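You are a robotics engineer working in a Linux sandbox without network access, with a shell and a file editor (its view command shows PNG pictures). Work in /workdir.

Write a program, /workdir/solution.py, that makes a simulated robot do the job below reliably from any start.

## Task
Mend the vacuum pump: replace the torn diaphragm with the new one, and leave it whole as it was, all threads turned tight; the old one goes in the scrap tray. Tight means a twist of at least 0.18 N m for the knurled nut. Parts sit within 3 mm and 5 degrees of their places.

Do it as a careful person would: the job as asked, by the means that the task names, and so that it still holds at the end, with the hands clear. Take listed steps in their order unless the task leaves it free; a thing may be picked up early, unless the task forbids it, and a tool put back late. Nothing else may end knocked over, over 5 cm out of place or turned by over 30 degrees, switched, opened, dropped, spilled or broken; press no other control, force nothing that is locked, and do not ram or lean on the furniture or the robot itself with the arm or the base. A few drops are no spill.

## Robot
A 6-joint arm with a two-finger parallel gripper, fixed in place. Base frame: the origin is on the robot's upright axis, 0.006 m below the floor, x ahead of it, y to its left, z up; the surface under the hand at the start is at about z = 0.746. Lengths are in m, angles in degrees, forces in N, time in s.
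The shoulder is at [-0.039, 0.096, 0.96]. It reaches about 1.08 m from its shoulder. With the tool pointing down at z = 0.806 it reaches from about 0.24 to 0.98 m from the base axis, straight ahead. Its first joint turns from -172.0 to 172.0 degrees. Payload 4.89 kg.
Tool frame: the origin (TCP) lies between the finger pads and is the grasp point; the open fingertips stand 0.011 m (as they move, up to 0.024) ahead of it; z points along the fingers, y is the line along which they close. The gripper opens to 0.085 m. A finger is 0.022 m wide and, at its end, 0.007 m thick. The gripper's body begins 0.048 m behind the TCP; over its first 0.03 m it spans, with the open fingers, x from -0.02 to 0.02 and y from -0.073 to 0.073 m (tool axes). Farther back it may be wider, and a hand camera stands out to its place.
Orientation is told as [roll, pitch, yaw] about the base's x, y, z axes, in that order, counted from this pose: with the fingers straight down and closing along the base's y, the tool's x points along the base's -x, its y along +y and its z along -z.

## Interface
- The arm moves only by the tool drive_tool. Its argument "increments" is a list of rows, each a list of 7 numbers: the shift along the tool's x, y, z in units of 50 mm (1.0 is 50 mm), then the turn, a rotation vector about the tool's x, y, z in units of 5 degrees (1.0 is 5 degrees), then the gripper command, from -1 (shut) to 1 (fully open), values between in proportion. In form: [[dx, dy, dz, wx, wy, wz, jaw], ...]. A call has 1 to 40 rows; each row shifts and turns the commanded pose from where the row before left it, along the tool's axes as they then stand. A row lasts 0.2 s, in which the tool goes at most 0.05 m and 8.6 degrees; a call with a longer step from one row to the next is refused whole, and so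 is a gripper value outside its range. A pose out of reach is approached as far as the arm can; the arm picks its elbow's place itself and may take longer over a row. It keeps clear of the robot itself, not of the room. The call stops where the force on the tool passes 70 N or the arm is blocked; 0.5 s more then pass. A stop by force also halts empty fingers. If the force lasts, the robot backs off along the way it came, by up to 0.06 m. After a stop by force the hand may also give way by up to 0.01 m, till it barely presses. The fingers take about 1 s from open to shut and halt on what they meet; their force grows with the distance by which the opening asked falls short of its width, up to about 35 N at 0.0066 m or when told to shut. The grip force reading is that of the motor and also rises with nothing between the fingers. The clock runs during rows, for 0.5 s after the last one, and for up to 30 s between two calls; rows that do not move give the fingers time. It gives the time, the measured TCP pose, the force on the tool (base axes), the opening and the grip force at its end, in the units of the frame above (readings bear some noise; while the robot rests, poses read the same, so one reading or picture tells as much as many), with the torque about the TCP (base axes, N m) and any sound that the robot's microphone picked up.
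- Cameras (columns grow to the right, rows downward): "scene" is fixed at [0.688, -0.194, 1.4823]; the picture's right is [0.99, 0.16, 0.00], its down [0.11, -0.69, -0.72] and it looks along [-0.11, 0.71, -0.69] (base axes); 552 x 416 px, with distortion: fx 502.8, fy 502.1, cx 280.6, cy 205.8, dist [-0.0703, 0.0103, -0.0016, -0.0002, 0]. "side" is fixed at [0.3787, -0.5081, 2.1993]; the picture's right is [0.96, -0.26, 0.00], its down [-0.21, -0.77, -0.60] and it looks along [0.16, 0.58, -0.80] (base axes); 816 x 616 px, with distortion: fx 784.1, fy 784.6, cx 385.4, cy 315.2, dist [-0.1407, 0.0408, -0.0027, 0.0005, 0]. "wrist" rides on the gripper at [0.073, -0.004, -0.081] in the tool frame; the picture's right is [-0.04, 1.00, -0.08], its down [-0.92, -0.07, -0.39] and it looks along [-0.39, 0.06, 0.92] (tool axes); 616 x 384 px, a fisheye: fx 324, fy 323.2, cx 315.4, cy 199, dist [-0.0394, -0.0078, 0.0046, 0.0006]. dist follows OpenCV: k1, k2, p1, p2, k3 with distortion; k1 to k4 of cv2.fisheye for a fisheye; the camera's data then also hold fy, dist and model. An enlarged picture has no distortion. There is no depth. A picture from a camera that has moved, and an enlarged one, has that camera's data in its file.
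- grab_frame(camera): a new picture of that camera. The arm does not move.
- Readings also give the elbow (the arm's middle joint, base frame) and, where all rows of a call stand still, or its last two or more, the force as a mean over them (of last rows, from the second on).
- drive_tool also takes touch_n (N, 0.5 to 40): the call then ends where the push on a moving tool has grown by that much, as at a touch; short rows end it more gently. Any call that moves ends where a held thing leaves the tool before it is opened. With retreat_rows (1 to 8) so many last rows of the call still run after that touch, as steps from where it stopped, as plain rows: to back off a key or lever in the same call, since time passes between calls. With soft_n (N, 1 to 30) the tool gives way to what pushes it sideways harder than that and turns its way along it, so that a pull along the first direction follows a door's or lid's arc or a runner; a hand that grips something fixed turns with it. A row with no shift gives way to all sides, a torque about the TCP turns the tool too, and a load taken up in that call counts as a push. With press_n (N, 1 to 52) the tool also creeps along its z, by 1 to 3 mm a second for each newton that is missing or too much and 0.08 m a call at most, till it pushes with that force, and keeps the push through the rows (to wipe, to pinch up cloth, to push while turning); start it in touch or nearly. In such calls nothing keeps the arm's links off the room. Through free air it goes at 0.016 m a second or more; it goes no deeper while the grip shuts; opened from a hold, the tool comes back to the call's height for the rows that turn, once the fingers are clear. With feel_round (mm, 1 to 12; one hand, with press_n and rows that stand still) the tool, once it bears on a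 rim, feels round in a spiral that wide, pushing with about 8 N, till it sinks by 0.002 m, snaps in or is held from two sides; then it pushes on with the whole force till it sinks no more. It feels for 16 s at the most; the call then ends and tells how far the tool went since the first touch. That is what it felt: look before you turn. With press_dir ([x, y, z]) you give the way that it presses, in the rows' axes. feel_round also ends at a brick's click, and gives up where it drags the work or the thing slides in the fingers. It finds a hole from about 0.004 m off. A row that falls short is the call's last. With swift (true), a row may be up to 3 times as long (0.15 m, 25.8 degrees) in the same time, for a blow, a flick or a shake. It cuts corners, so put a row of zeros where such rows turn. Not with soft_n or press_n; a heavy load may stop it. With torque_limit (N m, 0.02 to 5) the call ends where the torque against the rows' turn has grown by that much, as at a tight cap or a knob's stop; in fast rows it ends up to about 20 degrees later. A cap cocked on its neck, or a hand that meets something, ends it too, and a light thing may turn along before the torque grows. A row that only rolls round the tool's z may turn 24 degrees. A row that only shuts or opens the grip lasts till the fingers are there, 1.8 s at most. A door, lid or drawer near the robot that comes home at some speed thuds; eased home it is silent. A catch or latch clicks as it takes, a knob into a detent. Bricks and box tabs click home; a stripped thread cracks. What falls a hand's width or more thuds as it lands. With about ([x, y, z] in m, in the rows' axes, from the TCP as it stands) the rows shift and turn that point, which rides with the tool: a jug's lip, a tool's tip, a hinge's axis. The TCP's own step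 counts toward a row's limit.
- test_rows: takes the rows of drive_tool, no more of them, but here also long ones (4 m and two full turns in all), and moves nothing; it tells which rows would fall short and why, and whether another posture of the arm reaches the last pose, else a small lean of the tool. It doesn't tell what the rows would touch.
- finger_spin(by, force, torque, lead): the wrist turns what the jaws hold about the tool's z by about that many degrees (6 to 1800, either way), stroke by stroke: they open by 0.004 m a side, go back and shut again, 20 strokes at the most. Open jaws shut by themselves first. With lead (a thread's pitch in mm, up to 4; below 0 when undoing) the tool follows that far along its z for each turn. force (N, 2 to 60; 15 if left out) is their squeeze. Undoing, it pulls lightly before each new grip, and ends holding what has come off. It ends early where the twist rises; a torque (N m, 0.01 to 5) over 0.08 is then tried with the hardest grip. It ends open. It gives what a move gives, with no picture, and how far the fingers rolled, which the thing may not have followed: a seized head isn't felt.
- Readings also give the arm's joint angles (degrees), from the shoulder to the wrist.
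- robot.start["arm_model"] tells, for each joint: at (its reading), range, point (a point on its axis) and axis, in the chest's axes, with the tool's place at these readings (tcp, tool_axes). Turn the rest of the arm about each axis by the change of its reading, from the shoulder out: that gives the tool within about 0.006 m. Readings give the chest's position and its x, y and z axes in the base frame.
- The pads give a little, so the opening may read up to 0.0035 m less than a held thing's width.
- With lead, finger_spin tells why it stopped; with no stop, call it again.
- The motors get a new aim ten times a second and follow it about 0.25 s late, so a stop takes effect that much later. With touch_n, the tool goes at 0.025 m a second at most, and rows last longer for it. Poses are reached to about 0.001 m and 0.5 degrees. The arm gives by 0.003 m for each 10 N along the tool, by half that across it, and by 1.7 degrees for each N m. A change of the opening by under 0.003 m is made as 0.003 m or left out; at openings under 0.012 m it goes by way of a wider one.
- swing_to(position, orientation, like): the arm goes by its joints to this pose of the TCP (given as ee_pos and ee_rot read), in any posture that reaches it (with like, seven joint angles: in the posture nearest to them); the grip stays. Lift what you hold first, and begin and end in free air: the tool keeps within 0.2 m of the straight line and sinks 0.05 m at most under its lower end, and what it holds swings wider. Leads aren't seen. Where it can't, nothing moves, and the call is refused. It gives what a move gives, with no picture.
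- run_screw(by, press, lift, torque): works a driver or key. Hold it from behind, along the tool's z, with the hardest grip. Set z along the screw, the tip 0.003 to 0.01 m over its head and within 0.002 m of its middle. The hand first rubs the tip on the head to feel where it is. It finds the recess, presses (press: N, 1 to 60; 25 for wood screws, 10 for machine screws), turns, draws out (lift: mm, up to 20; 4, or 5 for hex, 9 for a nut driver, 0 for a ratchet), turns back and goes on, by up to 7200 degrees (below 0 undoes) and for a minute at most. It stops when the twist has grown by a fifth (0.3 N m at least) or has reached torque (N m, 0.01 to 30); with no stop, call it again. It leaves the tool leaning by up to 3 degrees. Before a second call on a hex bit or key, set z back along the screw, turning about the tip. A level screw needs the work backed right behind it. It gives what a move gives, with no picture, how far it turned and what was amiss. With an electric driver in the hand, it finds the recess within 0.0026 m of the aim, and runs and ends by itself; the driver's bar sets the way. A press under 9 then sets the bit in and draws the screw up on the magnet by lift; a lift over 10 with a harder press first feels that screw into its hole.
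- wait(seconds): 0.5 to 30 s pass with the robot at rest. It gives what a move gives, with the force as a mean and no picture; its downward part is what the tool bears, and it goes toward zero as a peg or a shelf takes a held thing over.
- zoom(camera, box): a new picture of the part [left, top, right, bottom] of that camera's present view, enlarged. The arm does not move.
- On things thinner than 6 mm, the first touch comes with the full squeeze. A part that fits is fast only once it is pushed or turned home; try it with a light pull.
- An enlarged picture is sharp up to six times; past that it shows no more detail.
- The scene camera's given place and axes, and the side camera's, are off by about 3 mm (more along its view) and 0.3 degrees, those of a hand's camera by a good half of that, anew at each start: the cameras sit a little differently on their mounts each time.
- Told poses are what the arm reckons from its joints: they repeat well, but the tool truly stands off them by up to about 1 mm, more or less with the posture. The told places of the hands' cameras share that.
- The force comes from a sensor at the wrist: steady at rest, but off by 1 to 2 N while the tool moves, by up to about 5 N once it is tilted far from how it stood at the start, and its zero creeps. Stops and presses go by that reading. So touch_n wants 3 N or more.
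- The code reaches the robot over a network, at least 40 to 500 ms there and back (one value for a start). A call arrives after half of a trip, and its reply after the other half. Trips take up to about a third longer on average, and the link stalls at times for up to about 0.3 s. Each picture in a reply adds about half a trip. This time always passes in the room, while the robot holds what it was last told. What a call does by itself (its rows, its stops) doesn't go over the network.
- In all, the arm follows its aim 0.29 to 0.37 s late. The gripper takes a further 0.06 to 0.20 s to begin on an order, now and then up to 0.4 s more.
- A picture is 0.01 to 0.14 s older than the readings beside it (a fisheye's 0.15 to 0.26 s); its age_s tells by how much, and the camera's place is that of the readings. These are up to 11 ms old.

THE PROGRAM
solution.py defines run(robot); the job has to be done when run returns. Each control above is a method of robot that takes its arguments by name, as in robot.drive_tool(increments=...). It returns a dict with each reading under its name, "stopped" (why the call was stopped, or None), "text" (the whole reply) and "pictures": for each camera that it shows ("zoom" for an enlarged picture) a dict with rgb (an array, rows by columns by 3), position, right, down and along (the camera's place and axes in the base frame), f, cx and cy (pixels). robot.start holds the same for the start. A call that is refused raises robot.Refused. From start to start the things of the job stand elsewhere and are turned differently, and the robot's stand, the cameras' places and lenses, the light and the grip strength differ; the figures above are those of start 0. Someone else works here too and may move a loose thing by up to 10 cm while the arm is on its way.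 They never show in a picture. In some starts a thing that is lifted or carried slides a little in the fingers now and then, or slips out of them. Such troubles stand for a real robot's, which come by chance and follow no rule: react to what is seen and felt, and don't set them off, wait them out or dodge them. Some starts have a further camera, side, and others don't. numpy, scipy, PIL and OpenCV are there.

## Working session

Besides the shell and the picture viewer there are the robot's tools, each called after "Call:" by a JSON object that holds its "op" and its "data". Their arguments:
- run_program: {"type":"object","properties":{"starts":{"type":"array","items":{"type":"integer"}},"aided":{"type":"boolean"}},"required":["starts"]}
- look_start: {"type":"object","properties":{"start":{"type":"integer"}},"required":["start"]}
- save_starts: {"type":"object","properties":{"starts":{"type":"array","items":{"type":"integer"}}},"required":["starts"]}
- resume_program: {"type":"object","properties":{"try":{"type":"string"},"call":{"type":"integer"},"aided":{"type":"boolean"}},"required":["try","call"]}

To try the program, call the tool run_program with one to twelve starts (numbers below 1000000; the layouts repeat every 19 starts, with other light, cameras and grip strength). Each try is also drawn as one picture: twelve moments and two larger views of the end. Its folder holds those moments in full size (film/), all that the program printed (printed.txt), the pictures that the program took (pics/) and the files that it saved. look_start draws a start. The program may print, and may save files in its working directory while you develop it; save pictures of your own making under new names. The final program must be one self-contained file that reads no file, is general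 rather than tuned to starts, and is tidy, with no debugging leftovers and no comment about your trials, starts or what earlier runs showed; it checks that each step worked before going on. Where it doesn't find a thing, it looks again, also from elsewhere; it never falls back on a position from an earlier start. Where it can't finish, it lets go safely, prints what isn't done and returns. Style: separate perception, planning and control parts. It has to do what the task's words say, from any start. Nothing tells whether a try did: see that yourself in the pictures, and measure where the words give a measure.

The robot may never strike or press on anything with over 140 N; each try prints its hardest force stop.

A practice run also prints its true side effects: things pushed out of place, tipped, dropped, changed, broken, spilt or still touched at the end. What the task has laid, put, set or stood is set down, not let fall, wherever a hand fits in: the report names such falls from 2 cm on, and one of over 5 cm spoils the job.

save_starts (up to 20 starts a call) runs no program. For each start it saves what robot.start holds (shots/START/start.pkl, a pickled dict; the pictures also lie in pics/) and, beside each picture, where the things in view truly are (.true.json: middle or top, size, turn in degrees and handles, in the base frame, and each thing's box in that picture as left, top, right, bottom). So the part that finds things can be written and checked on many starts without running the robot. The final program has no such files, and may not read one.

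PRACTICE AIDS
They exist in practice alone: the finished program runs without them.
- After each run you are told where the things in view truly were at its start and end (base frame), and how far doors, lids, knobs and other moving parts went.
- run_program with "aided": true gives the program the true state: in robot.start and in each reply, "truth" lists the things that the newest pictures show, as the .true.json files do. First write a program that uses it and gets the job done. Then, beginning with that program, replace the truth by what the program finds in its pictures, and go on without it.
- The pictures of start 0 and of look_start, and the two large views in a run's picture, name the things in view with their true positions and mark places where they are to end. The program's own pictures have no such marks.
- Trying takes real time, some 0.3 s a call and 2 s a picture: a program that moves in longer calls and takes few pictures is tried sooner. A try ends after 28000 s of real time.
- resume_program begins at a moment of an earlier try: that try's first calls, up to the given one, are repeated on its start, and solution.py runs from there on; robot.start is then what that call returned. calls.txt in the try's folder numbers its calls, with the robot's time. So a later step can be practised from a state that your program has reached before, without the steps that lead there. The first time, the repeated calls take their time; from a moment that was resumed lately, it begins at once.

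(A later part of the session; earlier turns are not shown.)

View /workdir/dev/t.png

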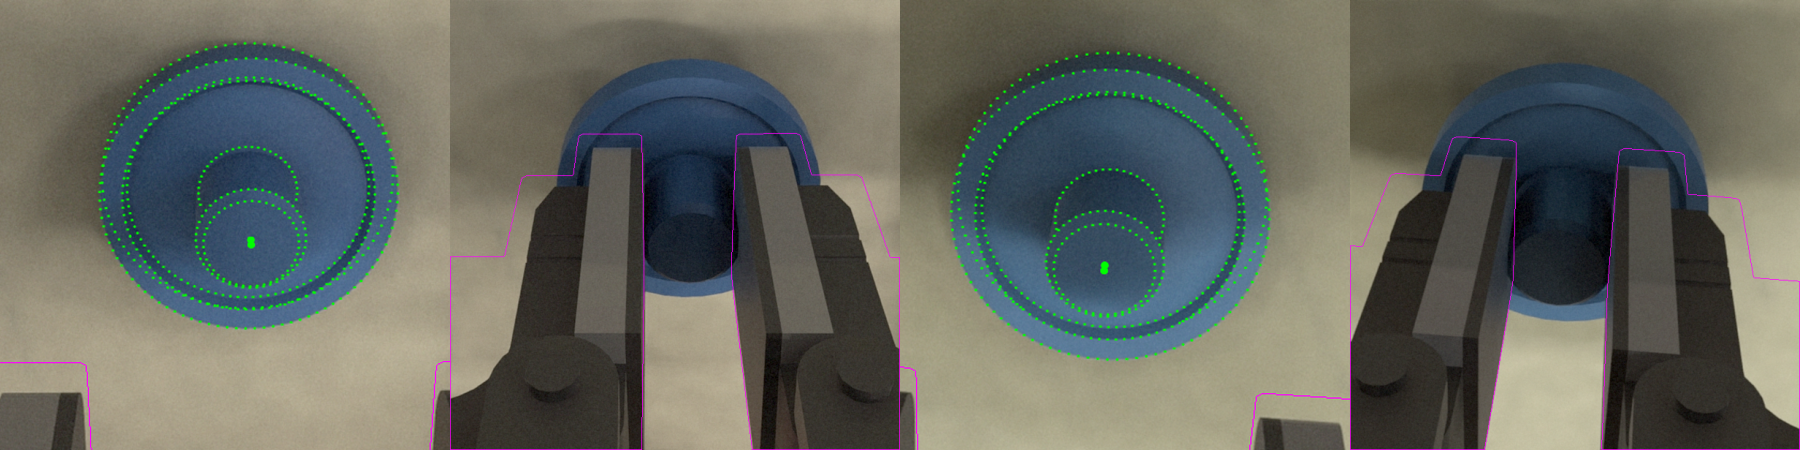

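```bash
cd /workdir && ls && ls src dev runs && wc -l src/*.py && cat src/1_geometry.py src/2_shapes.py
```

```text
dev
pics
runs
shots
solution.py
src
start0
dev:
base.py
core.py
data.py
dims.py
dims2.py
e1.py
m_scene0.png
m_scene1.png
m_wrist0.png
m_wrist1.png
mont.py
t.png
t2.png
tile.py

runs:
002_start0
003_start0
004_start0
005_start0
006_start0
007_start0
008_start1
008_start2
008_start3
008_start4
009_start10
009_start11
009_start12
009_start13
009_start14
009_start15
009_start16
009_start5
009_start6
009_start7
009_start8
009_start9

src:
1_geometry.py
2_shapes.py
3_vision.py
  222 src/1_geometry.py
   44 src/2_shapes.py
  238 src/3_vision.py
  504 total
"""Mend the vacuum pump: nuts off, head off, swap the diaphragm, head on, nuts tight.

Geometry    poses, simple solids and the shapes of the parts and of the hand
Perception  finds those shapes in pictures by their edges and colours
Planning    chooses resting places, grasps and routes
Control     moves the hand, feels for contact and turns threads
Job         the steps of the repair, each one checked before the next

Lengths are in metres and angles in degrees; shapes are drawn in millimetres.
"""
from dataclasses import dataclass, replace
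from functools import cached_property, lru_cache
from itertools import product

import cv2
import numpy as np
from scipy import ndimage
from scipy.spatial.transform import Rotation


class Trouble(Exception):
    """A step that could not be done."""


# ======================================================================================
# Geometry
# ======================================================================================

MM = 0.001
SKIN = 0.1                  # a solid hides only what lies behind more than this much of it
X, Y, UP = np.eye(3)
POINTING_DOWN = np.diag([-1.0, 1.0, -1.0])


def length(vectors):
    return np.linalg.norm(vectors, axis=-1)


def unit(vectors):
    return vectors / np.maximum(length(vectors), 1e-12)[..., None]


def turn(axis, degrees=1.0):
    return Rotation.from_rotvec(np.multiply(axis, degrees), degrees=True).as_matrix()


def heading(vector):
    return np.degrees(np.arctan2(vector[1], vector[0]))


def wrap(degrees):
    return (degrees + 180.0) % 360.0 - 180.0


def at_height(point, z):
    return np.array([point[0], point[1], z])


def apart(a, b):
    """Level distance between two points."""
    return float(length(a[:2] - b[:2]))


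def hand_down(yaw):
    return turn(UP, yaw) @ POINTING_DOWN


@dataclass(frozen=True, eq=False)
class Pose:
    position: np.ndarray
    axes: np.ndarray

    def __matmul__(self, other):
        return Pose(self.apply(other.position), self.axes @ other.axes)

    def apply(self, points):
        return np.asarray(points) @ self.axes.T + self.position

    def local(self, points):
        return (points - self.position) @ self.axes

    def inverse(self):
        return Pose(-self.position @ self.axes, self.axes.T)

    def shifted(self, offset):
        return Pose(self.position + offset, self.axes)

    def at_height(self, z):
        return Pose(at_height(self.position, z), self.axes)


class Box:
    def __init__(self, x, y, z):
        self.spans = np.array([sorted(x), sorted(y), sorted(z)], float)

    def distance(self, points):
        beyond = np.maximum(self.spans[:, 0] - points, points - self.spans[:, 1])
        return length(np.maximum(beyond, 0)) + np.minimum(beyond.max(axis=-1), 0)

    def blocks(self, points, sights):
        enter, leave = crossing(points, sights, self.spans[:, 0] + SKIN, self.spans[:, 1] - SKIN)
        return np.maximum(enter.max(axis=1), 0) < np.minimum(leave.min(axis=1), 1)

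    def edges(self, eye):
        corners = np.array(list(product(*self.spans)))
        return [line(corners[i], corners[i + bit])
                for i in range(8) for bit in (1, 2, 4) if not i & bit]


class Cylinder:
    def __init__(self, foot, top, radius):
        self.foot, self.top, self.radius = np.array(foot, float), np.array(top, float), radius
        self.axis, self.height = unit(self.top - self.foot), length(self.top - self.foot)

    def distance(self, points):
        along = (points - self.foot) @ self.axis
        radial = length(points - self.foot - along[..., None] * self.axis) - self.radius
        axial = np.maximum(-along, along - self.height)
        return (np.hypot(np.maximum(radial, 0), np.maximum(axial, 0))
                + np.minimum(np.maximum(radial, axial), 0))

    def blocks(self, points, sights):
        along, climb = (points - self.foot) @ self.axis, sights @ self.axis
        enter, leave = crossing(along, climb, SKIN, self.height - SKIN)
        out, way = points - self.foot - np.outer(along, self.axis), sights - np.outer(climb, self.axis)
        speed = np.maximum(length(way), 1e-9)
        nearest = -(out * way).sum(axis=1) / speed ** 2
        room = (self.radius - SKIN) ** 2 - length(out + nearest[:, None] * way) ** 2
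        half = np.sqrt(np.maximum(room, 0)) / speed
        return (np.maximum(np.maximum(enter, nearest - half), 0)
                < np.minimum(np.minimum(leave, nearest + half), 1))

    def edges(self, eye):
        found = [ring(end, self.radius, self.axis) for end in (self.foot, self.top)]
        across = np.cross(self.axis, eye - self.foot)
        if length(across) > 2 * self.radius:
            front = self.radius / length(across)
            for side in (-1, 1):
                rim = self.radius * (side * np.sqrt(1 - front ** 2) * unit(across)
                                     + front * np.cross(unit(across), self.axis))
                found.append(line(self.foot + rim, self.top + rim))
        return found


def crossing(start, way, low, high):
    """The multiples of way at which a ray from start enters and leaves the span."""
    way = np.where(np.abs(way) < 1e-9, 1e-9, way)
    return np.sort([(low - start) / way, (high - start) / way], axis=0)


def line(start, end):
    """Points along an edge, and the edge's direction at each."""
    count = int(np.clip(length(end - start), 3, 50))
    share = (np.arange(count)[:, None] + 0.5) / count
    return start + share * (end - start), np.tile(unit(end - start), (count, 1))


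def ring(centre, radius, axis=UP):
    """Points round a circular edge, and the edge's direction at each."""
    angles = np.linspace(0, 2 * np.pi, int(np.clip(7 * radius, 29, 97)), endpoint=False)[:, None]
    first = unit(np.cross(Y, axis))
    outward = np.cos(angles) * first + np.sin(angles) * np.cross(axis, first)
    return np.asarray(centre) + radius * outward, np.cross(axis, outward)


def post(x, y, z, radius):
    return Cylinder((x, y, z[0]), (x, y, z[1]), radius)


@dataclass(frozen=True, eq=False)
class Shape:
    solids: tuple
    marks: tuple = ()       # edges within faces: bores and grooves

    def distance(self, points):
        return np.min([solid.distance(points) for solid in self.solids], axis=0)

    def blocks(self, points, eye):
        return np.any([solid.blocks(points, eye - points) for solid in self.solids], axis=0)

    def edges(self, eye):
        curves = [curve for solid in self.solids for curve in solid.edges(eye)] + list(self.marks)
        return tuple(np.vstack(column) for column in zip(*curves))


@dataclass(frozen=True, eq=False)
class Body:
    shape: Shape
    pose: Pose
    scale: float = MM       # metres for each unit of the shape

    def at(self, x, y, z):
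        return self.pose.apply(self.scale * np.array([x, y, z]))

    def local(self, points):
        return self.pose.local(points) / self.scale

    def distance(self, points):
        return self.scale * self.shape.distance(self.local(points))

    def hides(self, points, eye):
        return self.shape.blocks(self.local(points), self.local(eye))

    def moved(self, pose):
        return replace(self, pose=pose)

    def carrying(self, shape, x=0.0, y=0.0, z=0.0):
        return Body(shape, Pose(self.at(x, y, z), self.pose.axes), self.scale)

    @property
    def position(self):
        return self.pose.position

    @property
    def yaw(self):
        return heading(self.pose.axes[:, 0])

    @property
    def tilt(self):
        return np.degrees(np.arccos(np.clip(self.pose.axes[2, 2], -1, 1)))


# The pump's own frame: on the bench under the diaphragm, x from the motor to the hose barbs.
STUDS = ((-34.0, 0.0), (34.0, 8.0))
DECK_Z, SEAT_Z, STUD_Z = 57.0, 50.0, 92.0
HEAD_HEIGHT, HEAD_WIDTH = 24.0, 52.0
NUT_HEIGHT, NUT_WIDTH = 22.0, 24.5
DISC_HEIGHT, DISC_WIDTH = 7.0, 40.0
KNOB_HEIGHT, KNOB_WIDTH = 20.0, 14.0

PUMP = Shape(
    (Box((-125, 75), (-45, 45), (0, 3)), Box((-45, 45), (-26, 26), (11, DECK_Z)),
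     Cylinder((-101, 0, 33), (-45, 0, 33), 18),
     *(post(x, y, (DECK_Z, STUD_Z), 2.2) for x, y in STUDS)),
    (ring((0, 0, DECK_Z), 21.5),))
HEAD = Shape(
    (Box((-45, 45), (-HEAD_WIDTH / 2, HEAD_WIDTH / 2), (0, HEAD_HEIGHT)),
     *(Cylinder((44, y, 12), (61, y, 12), 3.0) for y in (-13, 13))),
    tuple(ring((x, y, z), 3.6) for x, y in STUDS for z in (0, HEAD_HEIGHT)))
NUT = Shape(
    (post(0, 0, (0, 12), 7), post(0, 0, (11, NUT_HEIGHT), NUT_WIDTH / 2)),
    tuple(ring((0, 0, z), 3.8) for z in (0, NUT_HEIGHT)))
DIAPHRAGM = Shape(
    (post(0, 0, (0, DISC_HEIGHT), DISC_WIDTH / 2), post(0, 0, (5, KNOB_HEIGHT), KNOB_WIDTH / 2)),
    (ring((0, 0, DISC_HEIGHT), 17),))


def tip_reach(opening):
    """How far the fingertips stand ahead of the TCP."""
    return 0.024 - 0.013 * (max(opening - 0.010, 0) / 0.075) ** 2


@lru_cache(maxsize=None)
def hand_shape(opening):
    """Fingers, knuckles, palm, camera and wrist in the tool's frame."""
    gap, tip = opening / MM / 2, tip_reach(opening) / MM
    solids = [Box((-20, 20), (-45 - 0.7 * gap, 45 + 0.7 * gap), (-80, -48)),
              post(0, 0, (-170, -78), 45), post(0, 0, (-300, -170), 62),
              Box((35, 105), (-25, 25), (-125, -85))]
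    for side in (-1, 1):
        solids += [Box((-11.5, 11.5), (side * gap, side * (gap + 8)), (tip - 39, tip)),
                   Box((-9, 9), (side * gap, side * (gap + 15)), (tip - 39, tip - 6)),
                   Box((-20, 20), (side * gap, side * (gap + 36)), (-50, tip - 36))]
    return Shape(tuple(solids))
```

```bash
cd /workdir && cat src/3_vision.py && cat dev/data.py dev/dims2.py dev/base.py
```

```text
# ======================================================================================
# Perception
# ======================================================================================

class View:
    """A picture, its camera, and the hand where that may hide part of it."""

    def __init__(self, picture, correction=None, hand=None):
        self.rgb = picture["rgb"].astype(np.float32)
        axes = np.column_stack([picture[name] for name in ("right", "down", "along")])
        self.camera = Pose(np.asarray(picture["position"], float),
                           Rotation.from_matrix(axes).as_matrix())
        if correction is not None:
            self.camera = self.camera @ correction
        self.focal = np.array([picture["f"], picture.get("fy", picture["f"])])
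        self.centre = np.array([picture["cx"], picture["cy"]])
        self.distortion = picture.get("dist")
        self.fisheye = picture.get("model") == "fisheye"
        self.size = np.array(self.rgb.shape[1::-1])
        self.hand = [] if hand is None else [hand]

    def project(self, points, camera=None):
        local = (camera or self.camera).local(np.asarray(points))
        if self.fisheye:
            angle = np.minimum(np.arctan2(length(local[..., :2]), local[..., 2]), 1.5)
            bent = angle * np.polyval([*self.distortion[3::-1], 1], angle ** 2)
            return unit(local[..., :2]) * bent[..., None] * self.focal + self.centre
        flat = local[..., :2] / np.maximum(local[..., 2:], 1e-4)
        if self.distortion is not None:
            k1, k2, p1, p2, k3 = self.distortion
            x, y = np.clip(flat[..., 0], -1, 1), np.clip(flat[..., 1], -1, 1)
            r2 = x * x + y * y
            flat = flat * np.polyval([k3, k2, k1, 1], r2)[..., None] + np.stack(
                [2 * p1 * x * y + p2 * (r2 + 2 * x * x), p1 * (r2 + 2 * y * y) + 2 * p2 * x * y], -1)
        return flat * self.focal + self.centre

    def shows(self, pixels, margin=2):
        inside = np.all((pixels >= margin) & (pixels <= self.size - 1 - margin), axis=-1)
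        if self.fisheye:
            inside &= length(pixels - self.size / 2) < 0.47 * self.size[0]
        return inside

    def pixel_size(self, points):
        return length(points - self.camera.position) / self.focal[0]

    @cached_property
    def slopes(self):
        smooth = cv2.GaussianBlur(self.rgb, (0, 0), 0.9)
        return [cv2.Sobel(smooth, cv2.CV_32F, *order, scale=1 / 8) for order in ((1, 0), (0, 1))]

    @cached_property
    def grain(self):
        """The slope that noise and texture alone give."""
        return max(0.3, float(np.median(np.hypot(*map(length, self.slopes))[::3, ::3])))

    @cached_property
    def hand_cover(self):
        """For each pixel, the distance from which the hand hides things."""
        cover = np.full(self.rgb.shape[:2], 9.0, np.float32)
        for hand in self.hand:
            for solid in hand.shape.solids:
                rim = hand.pose.apply(hand.scale * Shape((solid,)).edges(np.zeros(3))[0])
                rim = rim[self.camera.local(rim)[:, 2] > 0.015]
                if len(rim) > 2:
                    outline = cv2.convexHull(np.round(self.project(rim)).astype(np.int32))
                    patch = cv2.fillConvexPoly(np.zeros(cover.shape, np.uint8), outline, 1) > 0
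                    cover[patch] = np.minimum(cover[patch], length(rim - self.camera.position).min())
        return cv2.erode(cover, np.ones((5, 5), np.uint8))

    def sees(self, points, camera=None):
        """Which points are in the picture and not behind the hand."""
        pixels = self.project(points, camera)
        clear = sample(self.hand_cover, pixels) > length(points - self.camera.position)
        return self.shows(pixels) & clear

    def visible_edges(self, body, others=()):
        """The body's edge points and directions, in its own frame, that can be seen."""
        eye = self.camera.position
        points, ways = body.shape.edges(body.local(eye))
        world = body.pose.apply(body.scale * points)
        keep = ~np.any([other.hides(world, eye) for other in (body, *others)], axis=0)
        return points[keep], ways[keep]

    def nearest_edges(self, pixels, normals, reach):
        """Offsets along the normals to the best edge near each pixel, and whether there is one."""
        offsets = np.arange(-np.ceil(reach) - 1, np.ceil(reach) + 1.1, 0.5)
        probes = pixels[:, None] + offsets[:, None] * normals[:, None]
        right, down = (sample(slope, probes) for slope in self.slopes)
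        nx, ny = normals[:, 0, None, None], normals[:, 1, None, None]
        across, along = length(right * nx + down * ny), length(down * nx - right * ny)
        before, here, after = across[:, :-2], across[:, 1:-1], across[:, 2:]
        peaks = (here >= before) & (here > after) & (here > 2.5 * self.grain)
        peaks &= here > 1.3 * along[:, 1:-1]
        merit = peaks * here / (here + 6 * self.grain) * np.exp(-(offsets[1:-1] / reach) ** 2)
        best = np.arange(len(pixels)), merit.argmax(axis=1)
        bend = np.minimum(before[best] - 2 * here[best] + after[best], -1e-6)
        found = merit[best] > 0
        return offsets[1:-1][best[1]] + found * 0.25 * (before[best] - after[best]) / bend, found


def sample(image, pixels):
    grid = np.clip(pixels, -5, 5000).astype(np.float32)
    if grid.ndim == 2:
        return sample(image, grid[None])[0] if len(grid) else image[0, :0]
    return cv2.remap(image, grid, None, cv2.INTER_LINEAR, borderMode=cv2.BORDER_REPLICATE)


def fit_edges(views, arrange, spread, reach, others=(), remount=None):
    """Adjust values until the edges of the bodies arrange(values) lie on the pictures' edges.

    spread tells how far from zero each value may be expected, reach how far off the edges may
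    be at first; remount(values), if given, corrects the cameras along the way.
    Returns the values and, for each body, the share of its edges that the pictures confirm.
    """
    spread = np.asarray(spread, float)
    values = np.zeros(len(spread))

    def camera_of(view, at):
        return view.camera @ remount(at) if remount else view.camera

    def along_normals(at):
        bodies = arrange(at)
        return np.concatenate([
            (view.project(bodies[k].pose.apply(bodies[k].scale * points), camera_of(view, at))
             * normals).sum(axis=1) for view, k, points, normals in probes])

    for reach in [*np.geomspace(reach, 0.7 * MM, 5), 0.7 * MM]:
        bodies, probes, results = arrange(values), [], []
        for view, (k, body) in product(views, enumerate(bodies)):
            points, ways = view.visible_edges(body, [*bodies[:k], *bodies[k + 1:], *others])
            camera, world = camera_of(view, values), body.pose.apply(body.scale * points)
            seen = view.sees(world, camera)
            if seen.sum() < 8:
                continue
            pixels = view.project(world[seen], camera)
            ahead = view.project(world[seen] + 1e-4 * ways[seen] @ body.pose.axes.T, camera)
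            normals = unit(ahead - pixels) @ [[0, 1], [-1, 0]]
            pixel = view.pixel_size(world[seen]).mean()
            window = max(reach / pixel, 1.5)
            offsets, found = view.nearest_edges(pixels, normals, window)
            probes.append((view, k, points[seen], normals))
            results.append([offsets, found, *np.outer([window, k], np.ones(len(found)))])
        if not probes:
            return values, np.zeros(len(bodies))
        offsets, found, window, owner = np.hstack(results)
        now = along_normals(values)
        slope = np.column_stack([(along_normals(values + 0.01 * step) - now) / 0.01
                                 for step in np.diag(spread)])
        change = np.zeros(len(spread))
        for _ in range(6):
            miss = (offsets - slope @ change) / (0.45 * window)
            weighted = slope.T * (found / (1 + miss ** 2) ** 2 / (0.7 * window) ** 2)
            change = np.linalg.solve(weighted @ slope + np.eye(len(spread)),
                                     weighted @ offsets - values / np.maximum(spread, 1e-12))
        values = values + change * spread
    confirmed = (found > 0) & (np.abs(miss) < 1.5)
    return values, np.array([confirmed[owner == k].sum() / max((owner == k).sum(), 40)
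                             for k in range(len(bodies))])


def nudged(body, values):
    """The body shifted by values[:3], turned by values[3:6] and grown by values[6]."""
    pose = Pose(body.position + values[:3], turn(values[3:6]) @ body.pose.axes)
    return Body(body.shape, pose, body.scale * (1 + values[6]))


def refine(views, body, reach, others=(), rise=1.0 * MM, lean=0.0, spin=5.0, grow=0.0):
    """Fit a body that is roughly in place; returns it and the share of its edges confirmed."""
    values, support = fit_edges(views, lambda at: [nudged(body, at)],
                                [2 * reach, 2 * reach, rise, lean, lean, spin, grow], reach, others)
    return nudged(body, values), support[0]


class Plan:
    """A picture redrawn as seen from straight above, true to scale at one height."""

    def __init__(self, view, centre, radius, cell):
        self.view, self.centre, self.cell = view, np.asarray(centre, float), cell
        self.half = int(np.ceil(radius / cell))
        steps = np.arange(-self.half, self.half + 1) * cell
        self.points = self.centre + steps[None, :, None] * X + steps[:, None, None] * Y
        blur = max(0.3, 0.45 * cell / view.pixel_size(self.centre))
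        self.rgb = sample(cv2.GaussianBlur(view.rgb, (0, 0), blur), view.project(self.points))
        self.seen = view.sees(self.points)

    def cells(self, points):
        """Column and row at which points of any height appear."""
        eye = self.view.camera.position
        onto = eye + (points - eye) * ((self.centre[2] - eye[2]) / (points[..., 2:] - eye[2]))
        return (onto - self.centre)[..., :2] / self.cell + self.half

    @cached_property
    def edge_ways(self):
        """Edge directions as doubled-angle vectors, of length near 1 on every clear edge."""
        right, down = (cv2.Sobel(self.rgb, cv2.CV_32F, *order) for order in ((1, 0), (0, 1)))
        power = (right ** 2 + down ** 2).sum(axis=2)
        floor = 8 * max(np.percentile(power[self.seen], 40), 10) if self.seen.any() else 1
        doubled = np.dstack([(right ** 2 - down ** 2).sum(axis=2), 2 * (right * down).sum(axis=2)])
        doubled *= (self.seen / (power + floor))[..., None]
        return cv2.GaussianBlur(doubled.astype(np.float32), (0, 0), 0.8)

    def match(self, body, radius, others=()):
        """Slide the body sideways to where its edges agree best; returns the merit and the body."""
        points, ways = self.view.visible_edges(body, others)
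        if len(points) < 20:
            return 0.0, body
        world = body.pose.apply(body.scale * points)
        cells = self.cells(world)
        dx, dy = unit(self.cells(world + 1e-4 * ways @ body.pose.axes.T) - cells).T
        cells = np.round(cells).astype(int)
        low, span, slide = cells.min(axis=0), np.ptp(cells, axis=0) + 1, int(radius / self.cell) + 1
        template = np.zeros((span[1], span[0], 2), np.float32)
        np.add.at(template, (cells[:, 1] - low[1], cells[:, 0] - low[0]),
                  np.column_stack([dy * dy - dx * dx, -2 * dx * dy]) / len(cells))
        window = cv2.warpAffine(self.edge_ways, np.column_stack([np.eye(2), slide - low]),
                                tuple(map(int, span + 2 * slide)), flags=cv2.INTER_NEAREST)
        _, merit, _, best = cv2.minMaxLoc(cv2.matchTemplate(window, template, cv2.TM_CCORR))
        shift = np.append(np.subtract(best, slide) * self.cell, 0)
        return merit, body.moved(body.pose.shifted(shift))

    def blobs(self, mask, thinnest):
        """Centre and area of each patch of the mask that is at least so thick."""
        size = max(3, int(thinnest / self.cell) | 1)
        solid = cv2.morphologyEx((mask & self.seen).astype(np.uint8), cv2.MORPH_OPEN,
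                                 cv2.getStructuringElement(cv2.MORPH_ELLIPSE, (size, size)))
        count, labels = cv2.connectedComponents(solid)
        return [self.points[labels == label] for label in range(1, count)]


def distinct(matches, spacing):
    """The best matches, none within spacing of a better one."""
    kept = []
    for merit, body in sorted(matches, key=lambda match: -match[0]):
        if all(apart(body.position, other.position) > spacing for _, other in kept):
            kept.append((merit, body))
    return kept


import pickle,glob,cv2,numpy as np,re
def load(path):
    D=pickle.load(open(path+'/data.pkl','rb'))
    for d in D: d['pic']['rgb']=cv2.imdecode(d['pic']['rgb'],1)
    return D
def runs(pat): return sorted(glob.glob('runs/'+pat),key=lambda p:int(re.findall(r'\d+',p)[-1]))
def tag(D,t): return [d for d in D if d['tag']==t]
def tile(ims,cols,h,out='dev/t.png',labels=None):
    o=[]
    for k,im in enumerate(ims):
        if im.ndim==2: im=np.dstack([im]*3)
        im=np.ascontiguousarray(np.clip(im,0,255).astype(np.uint8)[:,:,::-1]); s=h/im.shape[0]
        im=cv2.resize(im,(int(round(im.shape[1]*s)),h),interpolation=cv2.INTER_AREA if s<1 else cv2.INTER_CUBIC)
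        if labels: cv2.putText(im,str(labels[k]),(3,14),0,0.5,(0,255,255),1)
        o.append(im)
    w=max(i.shape[1] for i in o); o=[np.pad(i,((0,0),(0,w-i.shape[1]),(0,0))) for i in o]
    while len(o)%cols: o.append(o[0]*0)
    cv2.imwrite(out,np.vstack([np.hstack(o[i:i+cols]) for i in range(0,len(o),cols)]))
def overlay(view,bodies,others=(),gamma=0.7):
    im=(255*(view.rgb/255.)**gamma).astype(np.uint8).copy()
    if view.hand:
        m=(view.hand_cover<5).astype(np.uint8); cs,_=cv2.findContours(m,cv2.RETR_LIST,cv2.CHAIN_APPROX_NONE); cv2.drawContours(im,cs,-1,(255,0,255),1)
    for b in bodies:
        p,_=view.visible_edges(b,[o for o in list(bodies)+list(others) if o is not b]); w=b.pose.apply(b.scale*p)
        if len(w)==0: continue
        for u in view.project(w)[view.sees(w)]: cv2.circle(im,(int(round(u[0]*16)),int(round(u[1]*16))),10,(0,255,0),-1,cv2.LINE_AA,4)
    return im
def thing(d,name): return [t for t in d['truth'] if t['name']==name]
from dims import *
def calib(D):
    V=[mkview(tag(D,t)[0]) for t in ('survey_zoom','pump0','pump1','pump2')]
    h=thing(tag(D,'pump0')[0],'pump head')[0]; s=h['size'][0]/106; R=turn(UP,h['yaw'])
    P=Body(PUMP,Pose(np.array(h['centre'])-R@np.array([8,0,69])*s,R),s)
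    def arrange(v):
        p=nudged(P,v); return [p,p.carrying(HEAD,0,0,57),p.carrying(NUT,-34,0,81+v[7]),p.carrying(NUT,34,8,81+v[8])]
    rem=lambda v: Pose(v[9:12],turn(v[12:15]))
    v,sup=fit_edges(V,arrange,[.005,.005,.005,.2,.2,3,.03,2,2,.002,.002,.003,.25,.25,.25],0.004,remount=rem)
    return nudged(P,v),rem(v),v
if __name__=='__main__':
  A=[];ims=[]
  for path in runs('00[89]_*'):
    D=load(path); t=time.time(); p,corr,v0=calib(D); t=time.time()-t
    V=[mkview(tag(D,t)[0],corr) for t in ('dia_far','dia_near')]
    c=np.array(thing(tag(D,'dia_near')[0],'new diaphragm')[0]['centre']); c[2]=p.position[2]
    B=Body(DIAPHRAGM,Pose(c,np.eye(3)),p.scale)
    rings=[(20,0),(20,7),(17,7),(17,4),(7,4),(7,19),(6,20)]
    tiny=(post(0,0,(0,.3),.2),)
    def arrange(v):
        b=nudged(B,[*v[:2],0,0,0,0,0])
        return [replace(b.carrying(Shape(tiny,(ring((0,0,0),r),)),0,0,z+v[2+2*k]),scale=b.scale*(1+v[3+2*k]/r)) for k,(r,z) in enumerate(rings)]
    hid=Body(Shape((post(0,0,(0.5,3),19),post(0,0,(0,18),6.3))),refine(V,B,0.003)[0].pose,B.scale)
    B=hid
    v,sup=fit_edges(V,arrange,[.002,.002]+[1,.5]*len(rings),0.001,others=[hid]); A.append(v[2:])
    print(path[-7:],'%.1f'%t,np.round(v0[:3]*1000,1),np.round((B.position-c)*1000,1),np.round(sup,2))
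    if len(ims)<4: ims+=[overlay(V[1],arrange(v),[hid])[100:520,100:520],overlay(mkview(tag(D,'dia_held')[0],corr),[])]
  A=np.array(A); print(np.round(np.median(A,0).reshape(-1,2)+np.array(rings)[:,::-1],2).tolist(),np.round(A.std(0),2))
  tile(ims,4,450)
import numpy as np, cv2, pickle, json
from scipy.spatial.transform import Rotation as Rot
DOWN=np.diag([-1.,1.,-1.])
def tool_rot(rpy): return Rot.from_euler('xyz',rpy,degrees=True).as_matrix()@DOWN
def project(pic,P):
    P=np.atleast_2d(np.asarray(P,float))
    R=np.array([pic['right'],pic['down'],pic['along']])
    c=(P-pic['position'])@R.T
    x,y=c[:,0]/c[:,2],c[:,1]/c[:,2]
    d=pic.get('dist')
    if pic.get('model')=='fisheye':
        rr=np.hypot(c[:,0],c[:,1])+1e-12
        t=np.arctan2(rr,c[:,2]); td=t*(1+d[0]*t**2+d[1]*t**4+d[2]*t**6+d[3]*t**8)
        x,y=c[:,0]/rr*td,c[:,1]/rr*td
    elif d is not None:
        r2=x*x+y*y; k=1+d[0]*r2+d[1]*r2**2+d[4]*r2**3
        x,y=x*k+2*d[2]*x*y+d[3]*(r2+2*x*x),y*k+d[2]*(r2+2*y*y)+2*d[3]*x*y
    return np.c_[pic['f']*x+pic['cx'],pic.get('fy',pic['f'])*y+pic['cy']]
def down(yaw): return tool_rot([0,0,yaw])
class Arm:
    def __init__(s,robot):
        s.r=robot; s.last=robot.start
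        if 'ee_pos' not in s.last: s.last=robot.wait(seconds=0.5)
        s.jaw=-1 if s.last['grip_force']>5 else min(1,s.last['opening']/0.085*2-1)
        s.sync()
    def sync(s): s.ap=s.pos; s.aR=s.rot
    @property
    def pos(s): return np.array(s.last['ee_pos'])
    @property
    def rot(s): return tool_rot(s.last['ee_rot'])
    def call(s,name,**k):
        o=getattr(s.r,name)(**k)
        if 'ee_pos' in o:
            s.last=o
            skip=('chest','elbow','joint','clock','ee_','force','torque','opening','grip_force','mean force')
            print('>>',name[:6],{a:b for a,b in k.items() if a!='increments'},o['clock'],*o['ee_pos'],'R',*o['ee_rot'],'F',*o['force'],'T',*o['torque'],'op',o['opening'],o['grip_force'],' ; '.join(l for l in o['text'].split('\n') if not l.startswith(skip))[:200].replace('the force on the tool changed by as much as was asked; the commanded pose now lies on the row\'s line, as far along as the tool got','TOUCH'))
            if o['stopped'] or name!='drive_tool' or 'press_n' in k or 'soft_n' in k: s.sync()
        return o
    def goto(s,p,R1=None,opening=None,step=0.04,turn=8,extra=0,**k):
        if opening is not None: s.jaw=opening/0.085*2-1
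        R0=s.aR;p0=s.ap;p=np.array(p,float)
        if R1 is None: R1=R0
        if np.ndim(R1)==0: R1=down(R1)
        w=Rot.from_matrix(R0.T@R1).as_rotvec()
        n=int(max(1,np.ceil(np.linalg.norm(p-p0)/step),np.ceil(np.degrees(np.linalg.norm(w))/turn)))
        rows=[]
        for i in range(n):
            R=R0@Rot.from_rotvec(w*i/n).as_matrix()
            rows.append([*(R.T@(p-p0)/n/0.05),*(np.degrees(w)/n/5),s.jaw])
        rows+=[[0]*6+[s.jaw]]*extra
        rows=[[float(x) for x in r] for r in rows]
        s.ap=p;s.aR=R1
        for i in range(0,len(rows),40):
            o=s.call('drive_tool',increments=rows[i:i+40],**k)
        return o
    def turn(s,yaw):
        j=s.last['joint angles']; cur=j[0]-j[6]
        n=int(abs(yaw-cur)//120)+1
        for i in range(1,n+1): s.goto(s.ap,cur+(yaw-cur)*i/n)
    def up(s,d,**k): return s.goto(s.ap+[0,0,d],**k)
    def grip(s,opening):
        s.jaw=opening/0.085*2-1
        return s.call('drive_tool',increments=[[0]*6+[s.jaw]])
    def zoom_at(s,cam,pic,P,half):
        u,v=project(pic,P)[0]
        H,W=pic['rgb'].shape[:2]
        u=np.clip(u,half,W-half);v=np.clip(v,half,H-half)
        return s.call('zoom',camera=cam,box=[int(u-half),int(v-half),int(u+half),int(v+half)])
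def things(o,name): return [t for t in o['truth'] if t['name']==name]
def show(o):
    print('   T',*['%s %.3f %.3f %.3f y%d t%d |'%(t['name'][:4],*t.get('centre'),t['yaw'],t.get('tilt')) for t in o.get('truth',[]) if 'nut' in t['name'] or 'head' in t['name'] or 'diaph' in t['name']])
class Rec:
    def __init__(s,a): s.a=a; s.data=[]; w=a.r.start['pictures']['wrist']; s.w=w; R=a.rot; s.cp=R.T@(w['position']-a.pos); s.cR=np.array([w['right'],w['down'],w['along']])@R
    def cam(s):
        R=s.a.rot; A=s.cR@R.T
        return dict(s.w,position=s.a.pos+R@s.cp,right=A[0],down=A[1],along=A[2])
    def keep(s,tag,o):
        pic=dict(list(o['pictures'].values())[0]); pic['rgb']=cv2.imencode('.png',pic['rgb'])[1]
        s.data.append(dict(tag=tag,pic=pic,truth=o.get('truth'),read={k:v for k,v in s.a.last.items() if k not in('pictures','truth')})); return o
    def grab(s,tag,cam='wrist'): return s.keep(tag,s.a.call('grab_frame',camera=cam))
    def zoom(s,tag,P,rad):
        c=s.cam(); half=min(190,c['f']*np.arctan(rad/np.linalg.norm(c['position']-P)))
        return s.keep(tag,s.a.zoom_at('wrist',c,P,half))
    def save(s): pickle.dump(s.data,open('data.pkl','wb'))
Z=np.array([0,0,1.])
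```

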